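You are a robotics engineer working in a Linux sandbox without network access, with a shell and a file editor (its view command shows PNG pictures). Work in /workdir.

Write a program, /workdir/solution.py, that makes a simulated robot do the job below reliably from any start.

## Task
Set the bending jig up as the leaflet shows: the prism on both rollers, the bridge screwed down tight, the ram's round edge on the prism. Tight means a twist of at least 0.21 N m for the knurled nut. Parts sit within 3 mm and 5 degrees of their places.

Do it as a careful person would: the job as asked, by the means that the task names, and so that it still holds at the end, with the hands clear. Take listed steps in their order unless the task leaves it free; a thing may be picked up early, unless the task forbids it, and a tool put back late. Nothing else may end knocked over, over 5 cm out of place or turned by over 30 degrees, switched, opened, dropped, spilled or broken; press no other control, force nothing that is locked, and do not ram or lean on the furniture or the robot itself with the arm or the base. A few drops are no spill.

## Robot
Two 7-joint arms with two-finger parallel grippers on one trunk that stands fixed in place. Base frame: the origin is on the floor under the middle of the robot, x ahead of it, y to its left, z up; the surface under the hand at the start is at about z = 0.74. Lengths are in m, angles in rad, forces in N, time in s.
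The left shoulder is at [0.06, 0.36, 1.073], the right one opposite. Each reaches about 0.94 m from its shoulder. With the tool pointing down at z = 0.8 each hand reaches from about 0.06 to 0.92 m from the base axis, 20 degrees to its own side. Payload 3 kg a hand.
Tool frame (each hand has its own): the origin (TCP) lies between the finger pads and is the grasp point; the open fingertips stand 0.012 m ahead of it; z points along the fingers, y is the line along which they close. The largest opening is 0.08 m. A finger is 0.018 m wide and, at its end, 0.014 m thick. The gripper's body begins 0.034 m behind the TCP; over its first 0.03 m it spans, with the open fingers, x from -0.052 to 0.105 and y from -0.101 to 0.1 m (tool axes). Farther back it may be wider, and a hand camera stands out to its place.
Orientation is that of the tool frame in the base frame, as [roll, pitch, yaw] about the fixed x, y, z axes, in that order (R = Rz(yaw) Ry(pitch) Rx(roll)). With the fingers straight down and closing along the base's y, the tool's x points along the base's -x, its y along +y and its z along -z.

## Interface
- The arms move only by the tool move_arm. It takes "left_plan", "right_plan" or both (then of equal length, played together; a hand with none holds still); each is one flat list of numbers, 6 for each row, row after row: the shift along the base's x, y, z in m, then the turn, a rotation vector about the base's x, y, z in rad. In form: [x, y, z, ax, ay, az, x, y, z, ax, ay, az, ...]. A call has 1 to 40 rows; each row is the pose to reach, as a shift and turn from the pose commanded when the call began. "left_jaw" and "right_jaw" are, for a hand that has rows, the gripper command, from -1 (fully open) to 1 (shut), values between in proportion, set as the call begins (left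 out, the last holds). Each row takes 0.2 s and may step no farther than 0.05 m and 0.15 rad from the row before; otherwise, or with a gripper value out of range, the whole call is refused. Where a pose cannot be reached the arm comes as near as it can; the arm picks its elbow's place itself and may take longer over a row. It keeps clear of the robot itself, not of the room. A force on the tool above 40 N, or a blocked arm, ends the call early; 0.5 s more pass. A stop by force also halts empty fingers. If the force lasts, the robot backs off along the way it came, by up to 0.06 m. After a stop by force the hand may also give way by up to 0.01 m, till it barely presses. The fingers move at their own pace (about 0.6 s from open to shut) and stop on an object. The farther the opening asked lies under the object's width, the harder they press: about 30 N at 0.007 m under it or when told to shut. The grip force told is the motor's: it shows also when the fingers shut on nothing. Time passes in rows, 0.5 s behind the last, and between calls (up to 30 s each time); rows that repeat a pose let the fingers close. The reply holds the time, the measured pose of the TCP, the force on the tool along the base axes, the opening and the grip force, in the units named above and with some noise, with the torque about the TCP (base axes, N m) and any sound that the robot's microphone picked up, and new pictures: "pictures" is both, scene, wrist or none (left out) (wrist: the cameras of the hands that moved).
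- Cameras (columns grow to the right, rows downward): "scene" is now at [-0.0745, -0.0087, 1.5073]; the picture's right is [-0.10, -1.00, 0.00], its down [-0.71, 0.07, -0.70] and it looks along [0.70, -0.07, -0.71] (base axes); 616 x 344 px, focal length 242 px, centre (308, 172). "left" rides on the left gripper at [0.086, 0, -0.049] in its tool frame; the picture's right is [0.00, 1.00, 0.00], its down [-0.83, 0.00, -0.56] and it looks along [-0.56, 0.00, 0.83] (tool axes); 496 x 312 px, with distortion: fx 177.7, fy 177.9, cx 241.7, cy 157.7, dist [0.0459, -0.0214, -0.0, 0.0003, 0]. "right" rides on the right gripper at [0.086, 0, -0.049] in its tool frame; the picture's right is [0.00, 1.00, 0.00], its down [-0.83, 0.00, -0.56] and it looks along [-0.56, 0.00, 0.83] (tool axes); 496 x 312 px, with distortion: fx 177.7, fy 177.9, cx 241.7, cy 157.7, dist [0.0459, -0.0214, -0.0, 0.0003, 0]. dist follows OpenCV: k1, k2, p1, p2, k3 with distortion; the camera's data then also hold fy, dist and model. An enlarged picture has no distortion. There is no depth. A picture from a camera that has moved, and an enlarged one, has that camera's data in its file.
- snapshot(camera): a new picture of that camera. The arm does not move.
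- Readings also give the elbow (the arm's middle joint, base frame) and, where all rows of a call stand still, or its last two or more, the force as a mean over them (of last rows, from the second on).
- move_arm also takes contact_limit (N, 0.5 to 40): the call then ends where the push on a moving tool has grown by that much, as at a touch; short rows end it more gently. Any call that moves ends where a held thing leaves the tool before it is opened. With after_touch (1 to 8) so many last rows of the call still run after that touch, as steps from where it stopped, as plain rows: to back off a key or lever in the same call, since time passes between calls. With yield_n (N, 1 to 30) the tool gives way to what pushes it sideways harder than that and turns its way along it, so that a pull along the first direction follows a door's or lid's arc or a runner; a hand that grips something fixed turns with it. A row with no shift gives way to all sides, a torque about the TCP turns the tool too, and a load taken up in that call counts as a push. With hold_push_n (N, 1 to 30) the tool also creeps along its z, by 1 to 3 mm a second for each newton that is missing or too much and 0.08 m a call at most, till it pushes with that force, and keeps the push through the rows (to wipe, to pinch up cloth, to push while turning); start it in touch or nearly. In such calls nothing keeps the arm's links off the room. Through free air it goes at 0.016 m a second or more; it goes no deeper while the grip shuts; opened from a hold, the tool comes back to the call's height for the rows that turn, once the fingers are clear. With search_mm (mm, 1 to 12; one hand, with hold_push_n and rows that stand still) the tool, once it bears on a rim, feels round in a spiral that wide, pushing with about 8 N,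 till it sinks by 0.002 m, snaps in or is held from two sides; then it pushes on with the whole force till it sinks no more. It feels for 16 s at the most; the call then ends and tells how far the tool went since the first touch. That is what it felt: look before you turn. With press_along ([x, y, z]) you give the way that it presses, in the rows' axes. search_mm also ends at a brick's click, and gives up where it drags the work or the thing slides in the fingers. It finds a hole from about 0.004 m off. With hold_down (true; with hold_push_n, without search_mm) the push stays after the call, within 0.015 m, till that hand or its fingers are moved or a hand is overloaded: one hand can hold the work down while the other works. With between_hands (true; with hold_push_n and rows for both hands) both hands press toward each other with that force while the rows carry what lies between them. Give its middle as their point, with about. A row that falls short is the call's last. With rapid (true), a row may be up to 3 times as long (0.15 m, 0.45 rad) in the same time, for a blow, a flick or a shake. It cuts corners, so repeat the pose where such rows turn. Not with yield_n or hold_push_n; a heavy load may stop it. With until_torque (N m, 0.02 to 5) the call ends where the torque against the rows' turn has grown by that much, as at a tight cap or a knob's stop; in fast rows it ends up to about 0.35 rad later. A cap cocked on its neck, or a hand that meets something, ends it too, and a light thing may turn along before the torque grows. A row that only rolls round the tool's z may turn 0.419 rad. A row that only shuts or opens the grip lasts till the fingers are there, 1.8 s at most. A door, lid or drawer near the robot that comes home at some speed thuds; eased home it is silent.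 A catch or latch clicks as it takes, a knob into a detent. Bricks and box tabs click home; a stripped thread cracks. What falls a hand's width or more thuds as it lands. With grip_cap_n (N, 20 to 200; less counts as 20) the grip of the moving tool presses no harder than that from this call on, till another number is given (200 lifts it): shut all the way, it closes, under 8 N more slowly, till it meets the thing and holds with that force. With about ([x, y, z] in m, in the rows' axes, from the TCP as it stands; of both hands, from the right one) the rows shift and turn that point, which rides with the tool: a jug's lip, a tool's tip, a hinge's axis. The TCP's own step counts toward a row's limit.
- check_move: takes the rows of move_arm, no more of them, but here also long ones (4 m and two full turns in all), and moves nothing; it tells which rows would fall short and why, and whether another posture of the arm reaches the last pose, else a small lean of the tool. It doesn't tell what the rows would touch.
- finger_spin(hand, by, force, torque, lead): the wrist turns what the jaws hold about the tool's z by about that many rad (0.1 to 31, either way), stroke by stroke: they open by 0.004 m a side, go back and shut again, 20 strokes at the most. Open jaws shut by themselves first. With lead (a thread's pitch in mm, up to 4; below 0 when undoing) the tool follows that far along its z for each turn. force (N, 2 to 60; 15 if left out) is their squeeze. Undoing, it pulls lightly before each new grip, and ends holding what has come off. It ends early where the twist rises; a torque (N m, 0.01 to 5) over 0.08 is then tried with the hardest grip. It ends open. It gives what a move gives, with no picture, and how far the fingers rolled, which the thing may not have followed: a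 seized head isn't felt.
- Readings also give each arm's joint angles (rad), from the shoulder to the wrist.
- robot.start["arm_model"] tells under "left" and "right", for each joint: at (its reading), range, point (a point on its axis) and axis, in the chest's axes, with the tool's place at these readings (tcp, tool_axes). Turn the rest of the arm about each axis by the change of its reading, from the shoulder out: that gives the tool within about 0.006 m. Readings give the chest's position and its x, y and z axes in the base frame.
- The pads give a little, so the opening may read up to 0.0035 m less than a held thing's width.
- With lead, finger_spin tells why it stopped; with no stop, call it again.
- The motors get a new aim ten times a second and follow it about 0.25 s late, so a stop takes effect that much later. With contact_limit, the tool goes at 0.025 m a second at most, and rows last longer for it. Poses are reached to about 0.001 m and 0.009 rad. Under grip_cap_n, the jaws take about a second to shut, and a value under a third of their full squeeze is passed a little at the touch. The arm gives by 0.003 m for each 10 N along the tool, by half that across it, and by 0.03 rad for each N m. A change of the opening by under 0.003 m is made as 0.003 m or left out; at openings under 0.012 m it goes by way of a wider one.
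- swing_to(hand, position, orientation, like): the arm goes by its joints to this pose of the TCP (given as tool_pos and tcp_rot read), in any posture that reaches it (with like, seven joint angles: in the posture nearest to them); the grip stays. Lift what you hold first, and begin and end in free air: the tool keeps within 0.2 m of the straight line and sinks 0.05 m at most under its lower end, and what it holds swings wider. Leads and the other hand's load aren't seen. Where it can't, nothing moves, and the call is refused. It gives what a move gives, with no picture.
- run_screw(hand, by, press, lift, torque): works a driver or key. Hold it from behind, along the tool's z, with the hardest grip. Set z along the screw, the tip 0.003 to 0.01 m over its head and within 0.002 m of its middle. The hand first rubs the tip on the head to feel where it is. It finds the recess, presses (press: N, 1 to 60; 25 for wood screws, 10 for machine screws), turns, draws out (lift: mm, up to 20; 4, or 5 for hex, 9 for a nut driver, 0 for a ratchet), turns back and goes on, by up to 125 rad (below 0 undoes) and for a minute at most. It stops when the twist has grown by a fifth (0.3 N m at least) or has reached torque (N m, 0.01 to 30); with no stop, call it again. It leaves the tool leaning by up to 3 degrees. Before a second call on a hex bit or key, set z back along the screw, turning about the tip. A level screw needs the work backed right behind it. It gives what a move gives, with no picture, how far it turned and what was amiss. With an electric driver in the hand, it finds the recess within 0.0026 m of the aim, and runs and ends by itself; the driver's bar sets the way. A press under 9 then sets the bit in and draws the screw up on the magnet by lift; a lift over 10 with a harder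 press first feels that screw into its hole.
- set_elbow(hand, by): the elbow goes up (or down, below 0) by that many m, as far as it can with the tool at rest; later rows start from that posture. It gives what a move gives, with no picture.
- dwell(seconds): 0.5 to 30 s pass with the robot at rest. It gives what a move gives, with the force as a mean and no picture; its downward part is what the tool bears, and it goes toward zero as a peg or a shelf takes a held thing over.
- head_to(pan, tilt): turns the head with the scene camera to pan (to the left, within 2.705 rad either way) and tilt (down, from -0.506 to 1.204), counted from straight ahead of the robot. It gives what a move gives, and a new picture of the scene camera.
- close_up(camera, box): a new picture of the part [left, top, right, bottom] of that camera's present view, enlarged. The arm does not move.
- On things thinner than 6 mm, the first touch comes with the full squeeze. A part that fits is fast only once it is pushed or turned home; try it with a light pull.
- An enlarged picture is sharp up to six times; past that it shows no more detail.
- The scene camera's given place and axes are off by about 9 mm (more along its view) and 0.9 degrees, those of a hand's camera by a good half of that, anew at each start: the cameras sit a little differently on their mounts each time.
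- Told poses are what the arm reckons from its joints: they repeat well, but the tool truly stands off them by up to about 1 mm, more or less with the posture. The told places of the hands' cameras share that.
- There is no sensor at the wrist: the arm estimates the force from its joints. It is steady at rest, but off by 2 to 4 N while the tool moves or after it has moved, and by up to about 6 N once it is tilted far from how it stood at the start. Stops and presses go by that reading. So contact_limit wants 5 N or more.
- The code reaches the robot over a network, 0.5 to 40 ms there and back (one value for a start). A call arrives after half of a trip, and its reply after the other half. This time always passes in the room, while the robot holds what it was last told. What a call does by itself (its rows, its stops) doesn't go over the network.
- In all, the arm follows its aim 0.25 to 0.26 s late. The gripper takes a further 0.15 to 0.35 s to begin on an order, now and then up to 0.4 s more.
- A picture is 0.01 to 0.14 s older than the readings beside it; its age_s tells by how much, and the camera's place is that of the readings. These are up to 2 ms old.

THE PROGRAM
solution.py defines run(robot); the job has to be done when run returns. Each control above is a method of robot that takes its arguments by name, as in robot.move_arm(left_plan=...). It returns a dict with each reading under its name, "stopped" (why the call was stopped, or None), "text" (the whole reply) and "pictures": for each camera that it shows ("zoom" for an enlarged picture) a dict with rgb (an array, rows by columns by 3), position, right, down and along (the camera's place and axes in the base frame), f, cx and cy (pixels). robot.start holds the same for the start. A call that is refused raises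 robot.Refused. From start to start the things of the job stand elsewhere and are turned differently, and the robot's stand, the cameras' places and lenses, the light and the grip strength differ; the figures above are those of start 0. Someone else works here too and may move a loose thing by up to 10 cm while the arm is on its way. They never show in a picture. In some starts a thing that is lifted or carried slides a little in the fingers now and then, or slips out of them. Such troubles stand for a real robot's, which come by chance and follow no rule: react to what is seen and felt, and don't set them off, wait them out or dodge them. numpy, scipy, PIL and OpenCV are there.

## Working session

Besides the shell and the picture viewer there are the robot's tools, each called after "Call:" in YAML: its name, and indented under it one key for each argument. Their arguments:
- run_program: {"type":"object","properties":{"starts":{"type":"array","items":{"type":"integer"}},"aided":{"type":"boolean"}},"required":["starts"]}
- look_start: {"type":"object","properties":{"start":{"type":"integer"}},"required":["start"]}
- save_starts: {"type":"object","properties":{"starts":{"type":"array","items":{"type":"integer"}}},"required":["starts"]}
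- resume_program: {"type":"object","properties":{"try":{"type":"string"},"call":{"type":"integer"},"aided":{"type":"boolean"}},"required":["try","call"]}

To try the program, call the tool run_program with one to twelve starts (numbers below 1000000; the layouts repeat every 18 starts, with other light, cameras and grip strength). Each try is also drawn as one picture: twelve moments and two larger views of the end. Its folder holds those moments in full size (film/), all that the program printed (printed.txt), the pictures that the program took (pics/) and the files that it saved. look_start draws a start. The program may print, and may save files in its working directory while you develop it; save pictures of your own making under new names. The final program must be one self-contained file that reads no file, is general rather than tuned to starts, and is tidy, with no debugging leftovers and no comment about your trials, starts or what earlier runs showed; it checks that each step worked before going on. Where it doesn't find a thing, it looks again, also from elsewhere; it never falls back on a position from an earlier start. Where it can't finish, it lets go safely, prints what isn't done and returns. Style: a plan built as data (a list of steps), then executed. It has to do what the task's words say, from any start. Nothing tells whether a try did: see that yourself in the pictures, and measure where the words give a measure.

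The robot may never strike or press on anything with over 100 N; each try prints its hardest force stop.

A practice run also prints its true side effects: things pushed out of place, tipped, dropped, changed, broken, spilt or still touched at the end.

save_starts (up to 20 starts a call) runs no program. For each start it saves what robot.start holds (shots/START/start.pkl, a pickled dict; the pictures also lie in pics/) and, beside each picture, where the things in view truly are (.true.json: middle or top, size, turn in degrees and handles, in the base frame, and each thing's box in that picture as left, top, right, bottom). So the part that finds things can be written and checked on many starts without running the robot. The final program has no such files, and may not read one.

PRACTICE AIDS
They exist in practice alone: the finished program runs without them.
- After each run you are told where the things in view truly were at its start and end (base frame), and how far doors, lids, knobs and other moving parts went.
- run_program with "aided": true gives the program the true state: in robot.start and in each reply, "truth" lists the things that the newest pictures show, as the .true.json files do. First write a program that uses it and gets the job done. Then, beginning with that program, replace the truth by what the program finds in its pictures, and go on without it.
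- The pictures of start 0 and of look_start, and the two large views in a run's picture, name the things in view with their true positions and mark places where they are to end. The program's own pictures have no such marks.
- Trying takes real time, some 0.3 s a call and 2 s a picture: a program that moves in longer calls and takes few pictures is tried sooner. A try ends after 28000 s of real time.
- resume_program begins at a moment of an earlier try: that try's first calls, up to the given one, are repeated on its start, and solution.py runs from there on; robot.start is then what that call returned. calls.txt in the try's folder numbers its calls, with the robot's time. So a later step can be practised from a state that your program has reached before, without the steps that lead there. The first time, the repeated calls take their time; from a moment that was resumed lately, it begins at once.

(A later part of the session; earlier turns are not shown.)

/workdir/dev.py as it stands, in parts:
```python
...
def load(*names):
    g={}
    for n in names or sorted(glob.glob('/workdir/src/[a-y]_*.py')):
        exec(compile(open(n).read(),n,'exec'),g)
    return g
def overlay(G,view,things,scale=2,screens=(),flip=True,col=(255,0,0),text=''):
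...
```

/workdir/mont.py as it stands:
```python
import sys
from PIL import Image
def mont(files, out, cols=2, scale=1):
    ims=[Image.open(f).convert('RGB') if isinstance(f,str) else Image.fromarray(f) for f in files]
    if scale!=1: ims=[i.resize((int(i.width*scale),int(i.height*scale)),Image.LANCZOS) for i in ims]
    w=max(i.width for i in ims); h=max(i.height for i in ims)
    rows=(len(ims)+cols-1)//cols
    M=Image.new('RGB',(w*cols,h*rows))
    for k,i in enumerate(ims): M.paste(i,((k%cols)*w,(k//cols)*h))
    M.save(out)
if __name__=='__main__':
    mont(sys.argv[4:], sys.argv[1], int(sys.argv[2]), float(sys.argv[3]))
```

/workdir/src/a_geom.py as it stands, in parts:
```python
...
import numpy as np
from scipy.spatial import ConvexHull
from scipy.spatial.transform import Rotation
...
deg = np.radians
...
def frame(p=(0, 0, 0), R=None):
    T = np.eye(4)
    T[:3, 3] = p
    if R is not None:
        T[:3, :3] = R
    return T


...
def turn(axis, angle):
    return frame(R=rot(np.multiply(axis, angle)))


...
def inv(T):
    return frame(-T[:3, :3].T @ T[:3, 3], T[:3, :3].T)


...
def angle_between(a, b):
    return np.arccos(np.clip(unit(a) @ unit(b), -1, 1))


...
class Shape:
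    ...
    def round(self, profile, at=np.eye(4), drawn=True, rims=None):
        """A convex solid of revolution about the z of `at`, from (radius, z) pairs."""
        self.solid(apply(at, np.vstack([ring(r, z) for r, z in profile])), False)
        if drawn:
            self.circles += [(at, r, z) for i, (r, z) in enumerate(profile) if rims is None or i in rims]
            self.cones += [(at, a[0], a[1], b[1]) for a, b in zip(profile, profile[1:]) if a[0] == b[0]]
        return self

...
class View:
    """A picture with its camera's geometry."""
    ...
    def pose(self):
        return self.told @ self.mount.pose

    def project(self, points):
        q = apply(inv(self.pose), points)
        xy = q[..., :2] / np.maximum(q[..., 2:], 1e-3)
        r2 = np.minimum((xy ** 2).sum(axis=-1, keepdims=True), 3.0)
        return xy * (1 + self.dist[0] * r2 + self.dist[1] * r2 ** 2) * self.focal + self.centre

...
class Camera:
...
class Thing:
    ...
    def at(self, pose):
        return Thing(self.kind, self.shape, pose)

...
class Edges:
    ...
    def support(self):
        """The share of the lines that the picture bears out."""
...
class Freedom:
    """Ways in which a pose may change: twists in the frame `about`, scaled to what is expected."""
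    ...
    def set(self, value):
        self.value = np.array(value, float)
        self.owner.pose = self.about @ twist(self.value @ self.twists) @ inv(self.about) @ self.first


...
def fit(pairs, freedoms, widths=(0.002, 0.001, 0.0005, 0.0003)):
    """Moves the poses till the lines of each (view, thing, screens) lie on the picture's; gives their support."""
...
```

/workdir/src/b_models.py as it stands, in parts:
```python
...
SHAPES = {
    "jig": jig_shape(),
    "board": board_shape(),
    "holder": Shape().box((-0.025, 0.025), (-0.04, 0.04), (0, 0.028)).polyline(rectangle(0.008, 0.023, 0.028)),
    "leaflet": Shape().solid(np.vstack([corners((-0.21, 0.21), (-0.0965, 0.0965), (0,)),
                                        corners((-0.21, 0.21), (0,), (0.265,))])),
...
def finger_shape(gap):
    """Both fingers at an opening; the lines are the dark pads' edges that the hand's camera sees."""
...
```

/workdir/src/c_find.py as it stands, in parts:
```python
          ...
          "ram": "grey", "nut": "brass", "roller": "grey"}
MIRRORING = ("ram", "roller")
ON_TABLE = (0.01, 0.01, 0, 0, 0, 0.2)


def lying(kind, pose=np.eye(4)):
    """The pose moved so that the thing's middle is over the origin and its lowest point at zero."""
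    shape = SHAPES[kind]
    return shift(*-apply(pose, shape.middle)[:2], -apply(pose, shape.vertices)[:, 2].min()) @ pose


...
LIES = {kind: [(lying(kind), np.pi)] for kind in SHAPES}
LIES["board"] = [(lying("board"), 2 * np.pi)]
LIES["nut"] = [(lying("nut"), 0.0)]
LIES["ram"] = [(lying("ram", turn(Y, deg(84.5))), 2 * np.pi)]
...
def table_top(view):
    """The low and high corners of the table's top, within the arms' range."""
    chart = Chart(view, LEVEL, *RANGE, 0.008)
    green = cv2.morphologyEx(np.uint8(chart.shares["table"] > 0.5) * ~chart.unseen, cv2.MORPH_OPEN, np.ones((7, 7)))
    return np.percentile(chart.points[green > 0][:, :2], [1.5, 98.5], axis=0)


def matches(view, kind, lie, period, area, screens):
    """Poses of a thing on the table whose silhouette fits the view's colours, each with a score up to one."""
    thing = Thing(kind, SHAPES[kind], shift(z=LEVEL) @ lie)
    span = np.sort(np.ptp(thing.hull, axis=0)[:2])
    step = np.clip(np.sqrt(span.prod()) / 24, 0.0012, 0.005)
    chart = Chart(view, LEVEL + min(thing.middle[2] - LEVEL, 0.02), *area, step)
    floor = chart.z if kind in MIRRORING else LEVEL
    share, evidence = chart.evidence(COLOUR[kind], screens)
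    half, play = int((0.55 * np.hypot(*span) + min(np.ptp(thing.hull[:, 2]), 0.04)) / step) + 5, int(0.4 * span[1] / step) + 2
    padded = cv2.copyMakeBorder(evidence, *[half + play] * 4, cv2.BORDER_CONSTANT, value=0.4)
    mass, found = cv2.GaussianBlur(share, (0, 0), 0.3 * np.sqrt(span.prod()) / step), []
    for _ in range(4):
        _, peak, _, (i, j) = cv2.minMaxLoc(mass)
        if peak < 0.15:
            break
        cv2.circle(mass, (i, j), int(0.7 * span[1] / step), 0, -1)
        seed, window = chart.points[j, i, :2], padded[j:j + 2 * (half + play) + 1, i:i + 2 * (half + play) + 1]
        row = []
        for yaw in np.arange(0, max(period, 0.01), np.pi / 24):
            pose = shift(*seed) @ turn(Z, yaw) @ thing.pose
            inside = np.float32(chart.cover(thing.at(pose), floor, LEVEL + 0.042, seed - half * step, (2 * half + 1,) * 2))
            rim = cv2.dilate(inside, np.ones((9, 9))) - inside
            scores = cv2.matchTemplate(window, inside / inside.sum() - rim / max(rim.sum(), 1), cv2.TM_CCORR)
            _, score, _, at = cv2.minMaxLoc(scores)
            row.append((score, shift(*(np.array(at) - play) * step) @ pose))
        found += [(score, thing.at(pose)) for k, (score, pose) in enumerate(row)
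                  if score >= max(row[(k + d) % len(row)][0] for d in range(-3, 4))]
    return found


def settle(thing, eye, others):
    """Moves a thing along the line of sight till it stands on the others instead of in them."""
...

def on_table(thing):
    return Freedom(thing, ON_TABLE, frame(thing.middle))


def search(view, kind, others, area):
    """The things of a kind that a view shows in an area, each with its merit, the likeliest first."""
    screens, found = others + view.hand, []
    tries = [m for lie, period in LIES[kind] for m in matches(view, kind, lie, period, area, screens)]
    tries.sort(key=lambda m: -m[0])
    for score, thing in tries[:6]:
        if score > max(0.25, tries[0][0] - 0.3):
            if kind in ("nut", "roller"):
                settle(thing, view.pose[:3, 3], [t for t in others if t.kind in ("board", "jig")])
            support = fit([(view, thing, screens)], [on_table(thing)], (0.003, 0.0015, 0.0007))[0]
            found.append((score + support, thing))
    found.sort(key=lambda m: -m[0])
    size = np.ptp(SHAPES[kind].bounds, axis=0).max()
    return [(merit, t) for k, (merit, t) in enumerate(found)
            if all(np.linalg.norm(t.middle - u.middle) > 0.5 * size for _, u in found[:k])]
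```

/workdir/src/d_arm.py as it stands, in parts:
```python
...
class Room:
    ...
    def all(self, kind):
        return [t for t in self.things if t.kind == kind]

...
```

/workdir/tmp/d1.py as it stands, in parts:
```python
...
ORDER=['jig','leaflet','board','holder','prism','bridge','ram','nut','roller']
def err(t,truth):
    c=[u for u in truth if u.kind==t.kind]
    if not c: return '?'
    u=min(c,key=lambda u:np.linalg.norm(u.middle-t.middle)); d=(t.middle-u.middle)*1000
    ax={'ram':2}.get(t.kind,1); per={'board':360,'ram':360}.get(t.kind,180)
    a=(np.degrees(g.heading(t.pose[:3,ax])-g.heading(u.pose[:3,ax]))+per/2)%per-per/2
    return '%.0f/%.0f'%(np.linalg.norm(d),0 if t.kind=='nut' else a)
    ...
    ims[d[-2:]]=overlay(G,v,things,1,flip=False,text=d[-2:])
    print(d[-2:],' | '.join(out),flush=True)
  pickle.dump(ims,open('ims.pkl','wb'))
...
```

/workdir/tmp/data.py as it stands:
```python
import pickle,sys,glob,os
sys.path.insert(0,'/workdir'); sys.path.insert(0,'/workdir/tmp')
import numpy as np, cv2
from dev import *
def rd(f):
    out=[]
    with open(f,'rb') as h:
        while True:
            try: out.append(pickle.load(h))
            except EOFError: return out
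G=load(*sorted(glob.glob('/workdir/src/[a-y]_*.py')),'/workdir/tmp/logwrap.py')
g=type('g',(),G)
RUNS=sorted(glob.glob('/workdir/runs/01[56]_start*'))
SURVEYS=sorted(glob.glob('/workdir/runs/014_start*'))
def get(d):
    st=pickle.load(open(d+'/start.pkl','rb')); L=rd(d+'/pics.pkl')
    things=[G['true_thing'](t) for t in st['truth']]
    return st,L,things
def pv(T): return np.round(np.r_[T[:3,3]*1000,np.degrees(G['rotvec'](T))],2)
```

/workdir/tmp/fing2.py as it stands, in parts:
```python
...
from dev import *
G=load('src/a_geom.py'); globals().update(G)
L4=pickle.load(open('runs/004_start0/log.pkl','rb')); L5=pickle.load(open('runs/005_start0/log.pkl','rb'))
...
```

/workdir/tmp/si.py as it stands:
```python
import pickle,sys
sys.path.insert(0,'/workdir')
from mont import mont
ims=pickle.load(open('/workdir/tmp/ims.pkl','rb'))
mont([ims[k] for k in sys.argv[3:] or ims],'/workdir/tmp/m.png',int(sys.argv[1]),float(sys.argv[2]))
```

View /workdir/tmp/m.png

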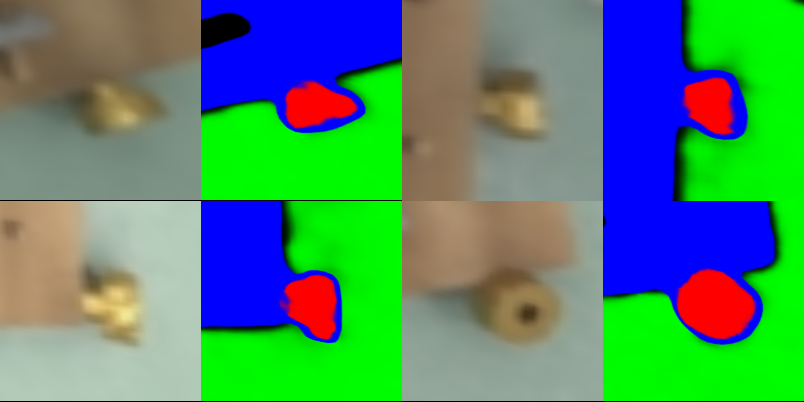

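```bash
cd /workdir && python3 - <<'E'
s=open('src/c_find.py').read()
s=s.replace('''LIES["nut"] = [(lying("nut"), 0.0)]''','''LIES["nut"] = [(lying("nut"), 0.0)] + [(lying("nut", turn(Y, deg(a))), 2 * np.pi) for a in (25, 50)]''')
s=s[:s.index("def search(")]+'''def refine(thing, views, others, widths=(0.003, 0.0015, 0.0007), loose=False):
    """Fits a thing to the views, on a level top or, if loose, in any pose; gives its support in the last view."""
    spread = (0.01, 0.01, 0.01, 0.3, 0.3, 0.3) if loose else (0.01, 0.01, 0, 0, 0, 0.3)
    return fit([(view, thing, others + view.hand) for view in views], [Freedom(thing, spread, frame(thing.middle))],
               widths)[-1]


def search(view, kind, others, area):
    """The things of a kind that a view shows in an area, each with its merit, the likeliest first."""
    found = []
    for lie, period in LIES[kind]:
        for score, thing in matches(view, kind, lie, period, area, others + view.hand):
            if kind in ("nut", "roller"):
                settle(thing, view.pose[:3, 3], [t for t in others if t.kind in ("board", "jig")])
            found.append((score + refine(thing, [view], others) - 0.1 * (lie is not LIES[kind][0][0]), thing))
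    found.sort(key=lambda m: -m[0])
    size = np.ptp(SHAPES[kind].bounds, axis=0).max()
    return [(merit, t) for k, (merit, t) in enumerate(found)
            if all(np.linalg.norm(t.middle - u.middle) > 0.5 * size for _, u in found[:k])]


def around(point, reach):
    return np.array([point[:2] - reach, point[:2] + reach])


def calibrate(views, jig, others, fixed):
    """Finds how a camera sits, and unless it is fixed where the jig stands, from views of it; gives their support."""
    sightings = []
    for view in views:
        for _, seen in search(view, "jig", others, around(jig.place, 0.17))[:1]:
            seen.pose = seen.pose @ turn(Z, np.pi * (seen.pose[:3, 0] @ jig.pose[:3, 0] < 0))
            if refine(seen, [view], others, (0.004, 0.003, 0.002, 0.001, 0.0007), loose=True) > 0.5:
                sightings.append((view, view.project(seen.hull) / view.focal))
    if not sightings:
        return []
    freedoms = [Freedom(views[0].mount, (0.004, 0.004, 0.008, 0.008, 0.008, 0.008))]
    freedoms.append(Freedom(jig, np.multiply((0.02, 0.02, 0, 0, 0, 0.05), 0.01 if fixed else 1)))

    def misses(value):
        freedoms[0].set(value[:6])
        freedoms[1].set(value[6:])
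        return np.concatenate([value] + [(v.project(jig.hull) / v.focal - p).ravel() / 0.003 for v, p in sightings])

    misses(least_squares(misses, np.zeros(9), loss="soft_l1", diff_step=None).x)
    pairs = [(view, jig, others + view.hand) for view, _ in sightings]
    fit(pairs, freedoms, (0.001, 0.0007))
    pads = [(view, part, ()) for view, _ in sightings[:1] for part in view.hand]
    return fit(pairs + pads, freedoms, (0.001, 0.0005, 0.0003))[:len(pairs)]
'''
s=s[:s.index("def on_table(")]+s[s.index("def refine("):]
s=s.replace("ON_TABLE = (0.01, 0.01, 0, 0, 0, 0.2)\n","")
s=s.replace('''        found += [(score, thing.at(pose)) for k, (score, pose) in enumerate(row)
                  if score >= max(row[(k + d) % len(row)][0] for d in range(-3, 4))]''','''        peaks = [(score, thing.at(pose)) for k, (score, pose) in enumerate(row)
                 if score >= max(0.25, *(row[(k + d) % len(row)][0] for d in range(-3, 4)))]
        found += sorted(peaks, key=lambda m: -m[0])[:4]''').replace(", diff_step=None","")
open('src/c_find.py','w').write(s)
s=open('src/a_geom.py').read()
s=s.replace("from scipy.spatial import ConvexHull","from scipy.optimize import least_squares\nfrom scipy.spatial import ConvexHull")
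open('src/a_geom.py','w').write(s)
E
cat > tmp/d3.py <<'E'
from data import *
from d1 import err,ORDER
import time
MM=pickle.load(open('/workdir/tmp/mounts.pkl','rb'))
def handview(e,cam):
    v=g.View(e['pic'],cam.mount); v.tool=v.told@g.inv(g.CAMERA); v.hand=[g.Thing('fingers',g.finger_shape(0.08),v.tool)]; return v
def setup(d,verbose=True):
    st,L,truth=get(d); R=type('R',(),dict(start=st)); cams={c:g.Camera(R,c) for c in('scene','left','right')}
    v=g.View([e for e in L if e['tag']=='survey'][0]['pic'],cams['scene'].mount); area=g.table_top(v); things=[]
    for k in ('jig','leaflet'): things.append(g.search(v,k,things,area)[0][1])
    jig=things[0]; out=[err(jig,truth)]
    for h in g.HANDS:
        V=[handview(e,cams[h]) for e in L if e['tag']=='cal' and e['cam']==h]
        j=jig.at(jig.pose.copy()); s=g.calibrate(V,j,[],False)
        tj=[t for t in truth if t.kind=='jig'][0]
        out.append('%s %s jig %s dM %s'%(h[0],np.round(s,2),np.round((j.place-tj.place)[:2]*1000,1),pv(g.inv(MM[d][h])@cams[h].mount.pose).round(1)))
    jig=j
    s=g.calibrate([v],jig,[],True); things=[jig]
    for k in ORDER[1:]: things+=[t for m,t in g.search(v,k,things,area)[:2 if k in('nut','roller') else 1]]
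    out.append(' '.join(err(t,truth) for t in things))
    if verbose: print(d[-2:],'\n    '.join(out),flush=True)
    return st,L,truth,cams,things,area
if __name__=='__main__':
    S={}
    for d in RUNS:
        st,L,truth,cams,things,area=setup(d); S[d]=({c:(k.mount.pose,k.mount.table) for c,k in cams.items()},[(t.kind,t.pose) for t in things],area)
    pickle.dump(S,open('setup.pkl','wb'))
E
cd tmp && time OMP_NUM_THREADS=1 python3 d3.py
```

```text
18 18/-0
    l [0.73 0.79 0.76] jig [-1.2 -1.5] dM [ 2.8  2.5  0.9  0.3 -0.8  0.3]
    r [0.75 0.77 0.83] jig [0.  0.6] dM [ 2.4 -0.5 -0.2 -0.1 -0.3  0. ]
    1/-0 5/0 4/-1 1/-1 1/-0 1/-0 3/3 3/0 1/0 4/3 5/-4
23 15/-1
    l [0.78 0.78 0.73] jig [-0.4 -0.2] dM [-0.  -0.7 -0.6  0.  -0.1 -0. ]
    r [0.81 0.77 0.81] jig [ 0.9 -0.8] dM [-1.2  1.7 -0.1  0.3  0.1  0.2]
    1/-0 ? 3/-1 2/-1 1/-0 3/0 2/-0 2/0 1/0 0/-3 1/-3
20 11/0
    l [0.82 0.78 0.79] jig [ 0.3 -1.5] dM [-0.4 -0.7  0.3 -0.1 -0.2 -0.1]
    r [0.69 0.69] jig [-1.4  1.9] dM [ 1.5 -1.5 -0.9 -0.2  0.1  0.4]
    2/-0 4/0 4/0 3/-0 2/1 4/0 3/-3 2/0 11/0 553/-75 353/83
21 26/0
    l [0.79 0.79 0.79] jig [0.7 1.2] dM [ 0.4 -0.5 -0.3 -0.1  0.2  0.2]
    r [0.8  0.79 0.82] jig [-0.1  0.7] dM [ 0.2 -0.9 -0.9 -0.1  0.1  0. ]
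    1/-0 ? 3/0 0/-0 957/-59 1/-0 767/107 6/0 2/0 433/-17 459/-19
22 23/-1
    l [0.72 0.83 0.76] jig [ 0.5 -0.7] dM [-1.2 -0.  -0.9 -0.   0.2 -0.4]
    r [0.79 0.78 0.8 ] jig [-0.1 -0.3] dM [-0.7 -1.1 -0.6 -0.1  0.1 -0.4]
    0/0 ? 3/-0 3/-0 675/-41 3/-0 345/-124 2/0 3/0 866/-67 212/-24
24 15/-1
    l [0.76 0.72 0.74] jig [ 2.5 -0.1] dM [-0.6  0.3  8.9 -0.4  0.8  0.4]
    r [0.79 0.73 0.77] jig [ 0.1 -0.3] dM [-1.8 -0.2 -0.2 -0.   0.4 -0.4]
    0/0 ? 5/-1 5/-1 1/-0 3/-1 5/7 4/0 4/0 1/-1 3/-3
28 15/1
    l [0.82 0.81 0.8 ] jig [ 0.7 -0.9] dM [ 0.6  0.5 -0.3  0.  -0.2 -0.2]
    r [0.83 0.8  0.84] jig [-1.   0.6] dM [-3.7  1.4  3.8  0.5  0.1  0.2]
    1/0 6/2 4/1 4/-0 4/1 3/1 6/7 4/0 4/0 5/-1 5/-2
29 11/-0
    l [0.8  0.8  0.79] jig [ 1.3 -0.6] dM [ 0.7  3.1  0.1  0.5 -0.3 -0.2]
    r [0.79 0.77 0.79] jig [-0.2  1.3] dM [ 0.4 -0.9  0.5 -0.2  0.2  0.1]
    1/-0 ? 2/-1 3/-0 1/0 2/-0 6/-1 2/0 2/0 2/-0 439/-76
31 13/-0
    l [0.66 0.76] jig [ 0.3 -1.6] dM [-0.2  0.7  7.  -0.   0.5  0.2]
    r [0.77 0.73 0.85] jig [-0.6  0.2] dM [ 0.1 -0.3 -0.8  0.   0.1 -0. ]
    1/0 ? 3/1 2/-0 2/0 1/1 1/2 3/0 2/0 6/-1 5/-2
32 9/0
    l [0.8  0.78 0.77] jig [-0.3 -1.3] dM [-1.2 -0.7 -0.2 -0.1 -0.  -0.3]
    r [0.81 0.8  0.87] jig [0.1 0.6] dM [ 0.4 -0.6 -0.5 -0.1  0.   0.3]
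    1/-0 ? 1/-0 3/-0 2/0 3/1 2/-3 1/0 1/0 3/1 1/0
33 13/-0
    l [0.81 0.82 0.8 ] jig [-0.3 -0.8] dM [-0.8 -1.  -0.6 -0.1  0.  -0.3]
    r [0.77 0.75 0.83] jig [ 0.2 -1.4] dM [-0.4  0.1  0.4  0.  -0.  -0. ]
    1/0 ? 4/-0 3/-0 3/-0 3/-0 6/1 5/0 1/0 5/2 5/2
34 9/0
    l [0.75 0.82 0.81] jig [-1.6 -0.1] dM [ 0.2  1.2  1.4  0.1 -0.   0.1]
    r [0.55 0.68] jig [2.5 7.6] dM [ 5.1 -1.6 -4.4 -0.  -0.5 -0.2]
    8/1 12/1 7/1 10/0 5/0 6/1 9/3 10/0 10/0 9/-1 8/-0
real	1m26.560s
user	1m20.091s
sys	0m3.796s
```

```bash
cd /workdir/tmp && cat > d4.py <<'E'
from d3 import *
ims=[]
for s,h in (('20','right'),('31','left'),('34','right')):
    d=[r for r in RUNS if r.endswith(s)][0]
    st,L,truth=get(d); R=type('R',(),dict(start=st)); cam=g.Camera(R,h); jig=[t for t in truth if t.kind=='jig'][0]
    for e in L:
        if e['tag']=='cal' and e['cam']==h:
            v=handview(e,cam); f=g.search(v,'jig',[],g.around(jig.place,0.17)); t=f[0][1]; e0=err(t,truth)
            sup=g.refine(t,[v],[],(0.004, 0.003, 0.002, 0.001, 0.0007), loose=True)
            print(s,[round(m,2) for m,_ in f],e0,round(sup,2),err(t,truth))
            ims.append(overlay(G,v,[t],1))
mont(ims,'m.png',3,1)
E
OMP_NUM_THREADS=1 python3 d4.py
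```

```text
20 [1.37] 6/-0 0.7 6/-0
20 [1.37] 6/-0 0.7 7/-0
20 [0.94] 5/-8 0.41 3/-6
31 [1.13] 5/1 0.73 14/0
31 [1.19] 7/1 0.77 14/0
31 [1.18] 9/1 0.74 14/0
34 [0.83] 14/-1 0.65 12/0
34 [1.17] 12/0 0.63 12/0
34 [1.25] 9/1 0.81 15/0
```

View /workdir/tmp/m.png

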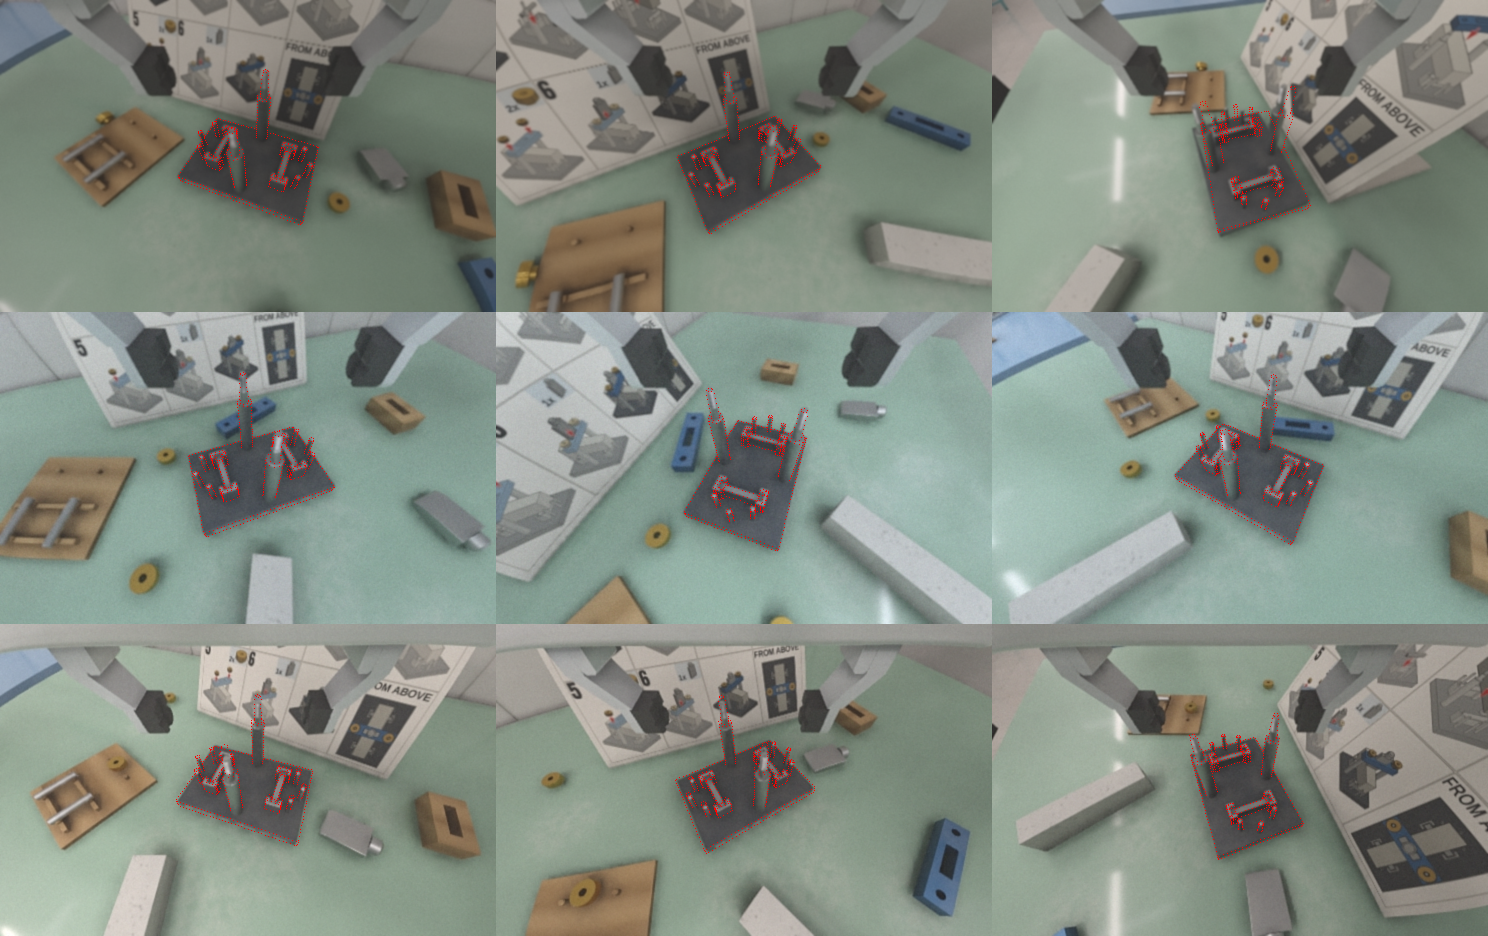

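```bash
cd /workdir && python3 - <<'E'
s=open('src/c_find.py').read()
a=s.index("def refine("); b=s.index("def search(")
s=s[:a]+'''def refine(thing, views, others, spread, starts=1, about=None, widths=(0.003, 0.0015, 0.0007)):
    """Fits a thing to the views from some starts within the spread; gives its support in each."""
    about = frame(thing.middle) if about is None else about
    freedom, results = Freedom(thing, spread, about), []
    pairs = [(view, thing, others + view.hand) for view in views]
    for start in np.random.default_rng(0).uniform(-1, 1, (starts, len(freedom.value))) * (np.arange(starts) > 0)[:, None]:
        freedom.set(start)
        support = fit(pairs, [freedom], widths)
        results.append((np.mean(support) - 0.004 * freedom.value @ freedom.value, freedom.value, support))
    _, value, support = max(results, key=lambda r: r[0])
    freedom.set(value)
    return support


'''+s[b:]
s=s.replace("refine(thing, [view], others) - 0.1","refine(thing, [view], others, ON_TABLE)[0] - 0.1")
s=s.replace('MIRRORING =','ON_TABLE, LOOSE = (0.005, 0.005, 0, 0, 0, 0.15), (0.003, 0.003, 0.003, 0.25, 0.25, 0.25)\nMIRRORING =')
s=s.replace("if refine(seen, [view], others, (0.004, 0.003, 0.002, 0.001, 0.0007), loose=True) > 0.5:",
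"if refine(seen, [view], others, (0.006, 0.006, 0.012, 0.015, 0.015, 0.08), 8, widths=WIDE)[0] > 0.55:")
s=s.replace('MIRRORING =','WIDE, FINE = (0.004, 0.003, 0.002, 0.001, 0.0007), (0.001, 0.0005, 0.0003)\nMIRRORING =')
a=s.index("    pairs = [(view, jig, others + view.hand) for view, _ in")
s=s[:a]+'''    pairs = [(view, jig, others + view.hand) for view in views]
    pads = [(view, part, ()) for view in views for part in view.hand]
    fit(pairs, freedoms, WIDE[-3:])
    return fit(pairs + pads, freedoms, (0.002, 0.0015) + FINE)
'''
s=s.replace("[1.5, 98.5]","[2, 98]")
open('src/c_find.py','w').write(s)
s=open('tmp/d3.py').read()
s=s.replace("things=[jig]\n","things=[jig]; area=g.table_top(v)\n").replace("'\\n    '.join(out)","' | '.join(out)").replace("pv(g.inv(MM[d][h])@cams[h].mount.pose).round(1)","''").replace(" dM %s","%s")
open('tmp/d3.py','w').write(s)
E
cd tmp && time OMP_NUM_THREADS=1 python3 d3.py
```

```text
18 18/-0 | l [0.72 0.78 0.74 0.57 0.7  0.7 ] jig [-1.5 -1.7] | r [0.76 0.75 0.82 0.64 0.64 0.73] jig [0.2 0.2] | 0/-0 6/0 4/-1 2/-0 2/-0 0/-0 4/4 3/0 2/0 3/3 5/-4
23 15/-1 | l [0.77 0.78 0.73 0.68 0.59 0.73] jig [-0.4 -0.2] | r [0.81 0.74 0.83 0.69 0.62 0.65] jig [ 0.7 -0.7] | 1/-0 ? 4/-0 2/-1 3/1 3/-0 3/-1 2/0 2/0 2/-3 2/-4
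20 11/0 | l [0.83 0.78 0.78 0.68 0.68 0.64] jig [ 0.3 -1.5] | r [0.69 0.69 0.75 0.57 0.7  0.63] jig [-1.6  1.9] | 2/-0 5/2 2/1 3/-0 2/1 4/-0 8/-165 2/0 12/0 4/0 3/0
21 27/-0 | l [0.79 0.8  0.79 0.7  0.67 0.7 ] jig [0.7 1.2] | r [0.81 0.8  0.82 0.64 0.73 0.73] jig [-0.1  0.7] | 1/0 ? 3/-0 0/-0 0/1 1/-0 1/1 6/0 2/0 4/-3 4/-3
22 25/-1 | l [0.72 0.82 0.75 0.59 0.59 0.68] jig [ 0.4 -0.7] | r [0.79 0.78 0.8  0.64 0.55 0.64] jig [-0.1 -0.3] | 0/0 ? 3/-0 3/-0 1/0 3/-0 5/4 3/0 3/0 2/1 2/1
24 15/-1 | l [0.75 0.71 0.74 0.6  0.77 0.67] jig [ 2.5 -0.1] | r [0.8  0.73 0.81 0.68 0.68 0.59] jig [-0.1 -0. ] | 0/0 ? 5/-1 4/-4 1/0 4/-1 4/9 4/0 4/0 1/-2 3/-3
28 14/1 | l [0.81 0.81 0.8  0.59 0.73 0.77] jig [ 0.7 -0.9] | r [0.84 0.8  0.84 0.67 0.7  0.63] jig [-0.9  0.5] | 1/0 5/1 4/0 4/-0 2/1 4/1 4/9 4/0 3/0 6/-2 4/-2
29 10/-0 | l [0.8  0.78 0.8  0.64 0.5  0.64] jig [ 1.  -0.9] | r [0.78 0.77 0.77 0.65 0.65 0.69] jig [-0.2  1.4] | 1/-0 ? 1/-1 3/-0 3/1 2/-0 6/1 1/0 2/0 2/-1 2/-1
31 13/-0 | l [0.73 0.75 0.77 0.62 0.59 0.72] jig [ 0.3 -1. ] | r [0.77 0.74 0.85 0.59 0.64 0.59] jig [-0.6  0.2] | 1/0 ? 3/1 2/-0 2/0 1/1 6/-170 3/0 1/0 5/-1 5/-1
32 10/0 | l [0.79 0.78 0.77 0.73 0.69 0.81] jig [-0.3 -1.3] | r [0.82 0.81 0.87 0.67 0.7  0.7 ] jig [0.2 0.6] | 1/-0 ? 1/-0 3/-0 2/1 3/1 3/-4 1/0 2/0 2/1 0/1
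33 13/-0 | l [0.8  0.82 0.8  0.72 0.75 0.75] jig [-0.3 -0.8] | r [0.77 0.75 0.82 0.67 0.7  0.6 ] jig [ 0.2 -1.3] | 1/0 ? 4/0 2/-0 3/-0 3/-1 6/-1 5/0 1/0 4/1 5/1
34 9/0 | l [0.75 0.81 0.81 0.64 0.64 0.68] jig [-1.7 -0.1] | r [0.73 0.72 0.79 0.64 0.73 0.64] jig [ 0.5 -0.2] | 1/0 5/1 1/1 4/-0 2/-0 3/1 6/5 3/0 2/0 1/-1 2/-1
real	2m17.608s
user	2m12.176s
sys	0m4.101s
```

```bash
cd /workdir/tmp && cat > d5.py <<'E'
from d3 import *
S=pickle.load(open('setup.pkl','rb')); ims={}; res={}
for d in RUNS:
    st,L,truth=get(d); R=type('R',(),dict(start=st)); cams={c:g.Camera(R,c) for c in('scene','left','right')}
    for c in cams: cams[c].mount.pose=S[d][0][c][0]
    things=[g.Thing(k,g.SHAPES[k],p) for k,p in S[d][1]]
    for e in L:
        k=e['tag']
        if k not in sys.argv[1:]: continue
        v=handview(e,cams[e['cam']])
        t=min([t for t in things if t.kind==k],key=lambda t:np.linalg.norm(v.project(t.middle)-v.centre))
        oth=[u for u in things if u is not t]
        f=g.search(v,k,oth,g.around(t.middle,0.04+np.ptp(t.shape.bounds,axis=0).max()/2))
        if not f: print(d[-2:],k,'none'); continue
        m,u=f[0]
        sup=g.refine(u,[v],oth,g.LOOSE if k=='nut' else g.ON_TABLE,6 if k=='nut' else 3,widths=(0.0015,)+g.FINE)[0]
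        tr=min([t for t in truth if t.kind==k],key=lambda t:np.linalg.norm(u.middle-t.middle))
        ex=' t%.0f'%np.degrees(g.angle_between(u.pose[:3,2],g.Z)) if k=='nut' else ''
        res.setdefault(k,[]).append('%s:%.2f,%.2f,%s%s%s'%(d[-2:],m,sup,np.round((u.middle-tr.middle)*1000).astype(int),err(u,truth).split('/')[1] if k!='nut' else '',ex))
        im=overlay(G,v,[u],3,flip=False); p=(v.project(u.middle)*3).astype(int); r=130
        im=cv2.copyMakeBorder(im,r,r,r,r,0)[p[1]:p[1]+2*r,p[0]:p[0]+2*r][::-1,::-1].copy(); cv2.putText(im,d[-2:],(5,15),0,.5,(255,255,0)); ims[d[-2:]+k+str(e['n'])]=im
for k,r in res.items(): print(k,' | '.join(r))
pickle.dump(ims,open('ims.pkl','wb'))
E
OMP_NUM_THREADS=1 python3 d5.py prism bridge roller; OMP_NUM_THREADS=1 python3 d5.py ram nut;  python3 si.py 7 0.8
```

```text
roller 18:1.09,0.68,[-6  0  4]-2 | 18:1.10,0.64,[-4 -3  4]1 | 23:1.25,0.87,[-2  0  1]-1 | 23:1.22,0.77,[-1  0  0]-1 | 20:1.25,0.75,[-2 -1  0]-0 | 20:1.31,0.80,[-1 -1  0]1 | 21:1.23,0.88,[0 2 0]-1 | 21:1.13,0.76,[-3  2  1]-1 | 22:1.32,0.91,[-1 -1  0]1 | 22:1.28,0.78,[ 0 -1  2]0 | 24:1.21,0.82,[3 0 0]-0 | 24:1.04,0.81,[1 1 0]-2 | 28:1.31,0.84,[-2 -1  2]-0 | 28:1.14,0.71,[-1 -1  1]0 | 29:1.36,0.89,[-1  0  0]-1 | 29:1.35,0.88,[-2  0  1]0 | 31:1.38,0.88,[0 0 0]-0 | 31:1.35,0.93,[-1  0  0]1 | 32:1.35,0.90,[-1 -1  0]1 | 32:1.28,0.84,[ 2 -1  0]0 | 33:1.37,0.79,[-3  0  4]0 | 33:1.30,0.74,[ 0 -1  1]-1 | 34:1.38,0.88,[-4  1  1]-0 | 34:1.31,0.85,[-2  0  0]-1
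prism 18:1.88,0.99,[-1  0  0]0 | 23:1.81,0.95,[1 0 0]-0 | 20:1.73,0.91,[-2  1  0]0 | 21:1.70,0.89,[0 0 0]0 | 22:1.77,0.90,[-1  0  0]1 | 24:1.80,0.94,[0 0 0]1 | 28:1.82,0.94,[-1  0  0]0 | 29:0.92,0.49,[14  2  0]-20 | 31:1.71,0.89,[-1  0  0]0 | 32:1.73,0.90,[-1  0  0]-0 | 33:1.78,0.90,[-1 -1  0]0 | 34:1.65,0.85,[-5 -1  0]-1
bridge 18:1.79,1.00,[-1  1  0]-0 | 23:1.86,0.98,[ 0 -2  0]-0 | 20:1.77,0.97,[-1  3  0]0 | 21:1.74,0.90,[0 1 0]0 | 22:1.85,1.00,[-1 -1  0]1 | 24:1.77,0.97,[-1  0  0]0 | 28:1.70,0.90,[-1  1  0]1 | 29:1.73,0.95,[0 1 0]-0 | 31:1.89,1.00,[-1 -1  0]0 | 32:1.88,1.00,[0 2 0]0 | 33:1.85,1.00,[ 0 -1  0]-0 | 34:1.74,0.95,[-1 -1  0]1
nut 18:1.68,0.94,[-2 -2  0] t1 | 18:1.72,1.00,[-1 -1  0] t1 | 23:1.66,0.93,[-1  0  0] t0 | 23:1.77,0.97,[-1  0  1] t1 | 20:1.43,0.79,[0 2 2] t26 | 20:1.65,0.94,[-2  2  0] t1 | 21:1.53,0.81,[1 1 5] t50 | 21:1.72,0.97,[0 1 0] t1 | 22:1.69,0.97,[0 0 0] t1 | 22:1.70,1.00,[-1 -1  1] t1 | 24:1.30,0.81,[ 1 -1  5] t52 | 24:1.73,0.97,[2 0 0] t1 | 28:1.75,1.00,[0 0 0] t1 | 28:1.80,1.00,[0 0 0] t1 | 29:1.77,1.00,[1 0 0] t1 | 29:1.77,1.00,[ 1 -1  0] t1 | 31:1.74,0.97,[ 1 -1  0] t1 | 31:1.75,0.97,[ 0 -1  0] t1 | 32:1.76,1.00,[-2 -1  0] t1 | 32:1.79,1.00,[ 0 -1  0] t1 | 33:1.76,0.97,[-1 -1  0] t1 | 33:1.44,1.00,[-1 -1  1] t1 | 34:1.72,1.00,[-3  1  1] t1 | 34:1.50,0.68,[-2  1  3] t25
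ram 18:1.12,0.45,[2 1 0]6 | 23:1.66,0.88,[-1  1  0]-1 | 20:1.24,0.55,[6 6 0]-179 | 21:1.33,0.62,[3 1 0]0 | 22:1.18,0.54,[1 1 0]4 | 24:1.12,0.41,[ 1 -3  0]1 | 28:1.58,0.76,[-2  0  0]1 | 29:1.46,0.61,[ 1 -1  0]1 | 31:1.38,0.72,[-1  0  0]1 | 32:1.51,0.78,[-1  1  0]-1 | 33:1.54,0.83,[-1 -1  0]0 | 34:1.53,0.74,[-2  1  0]0
```

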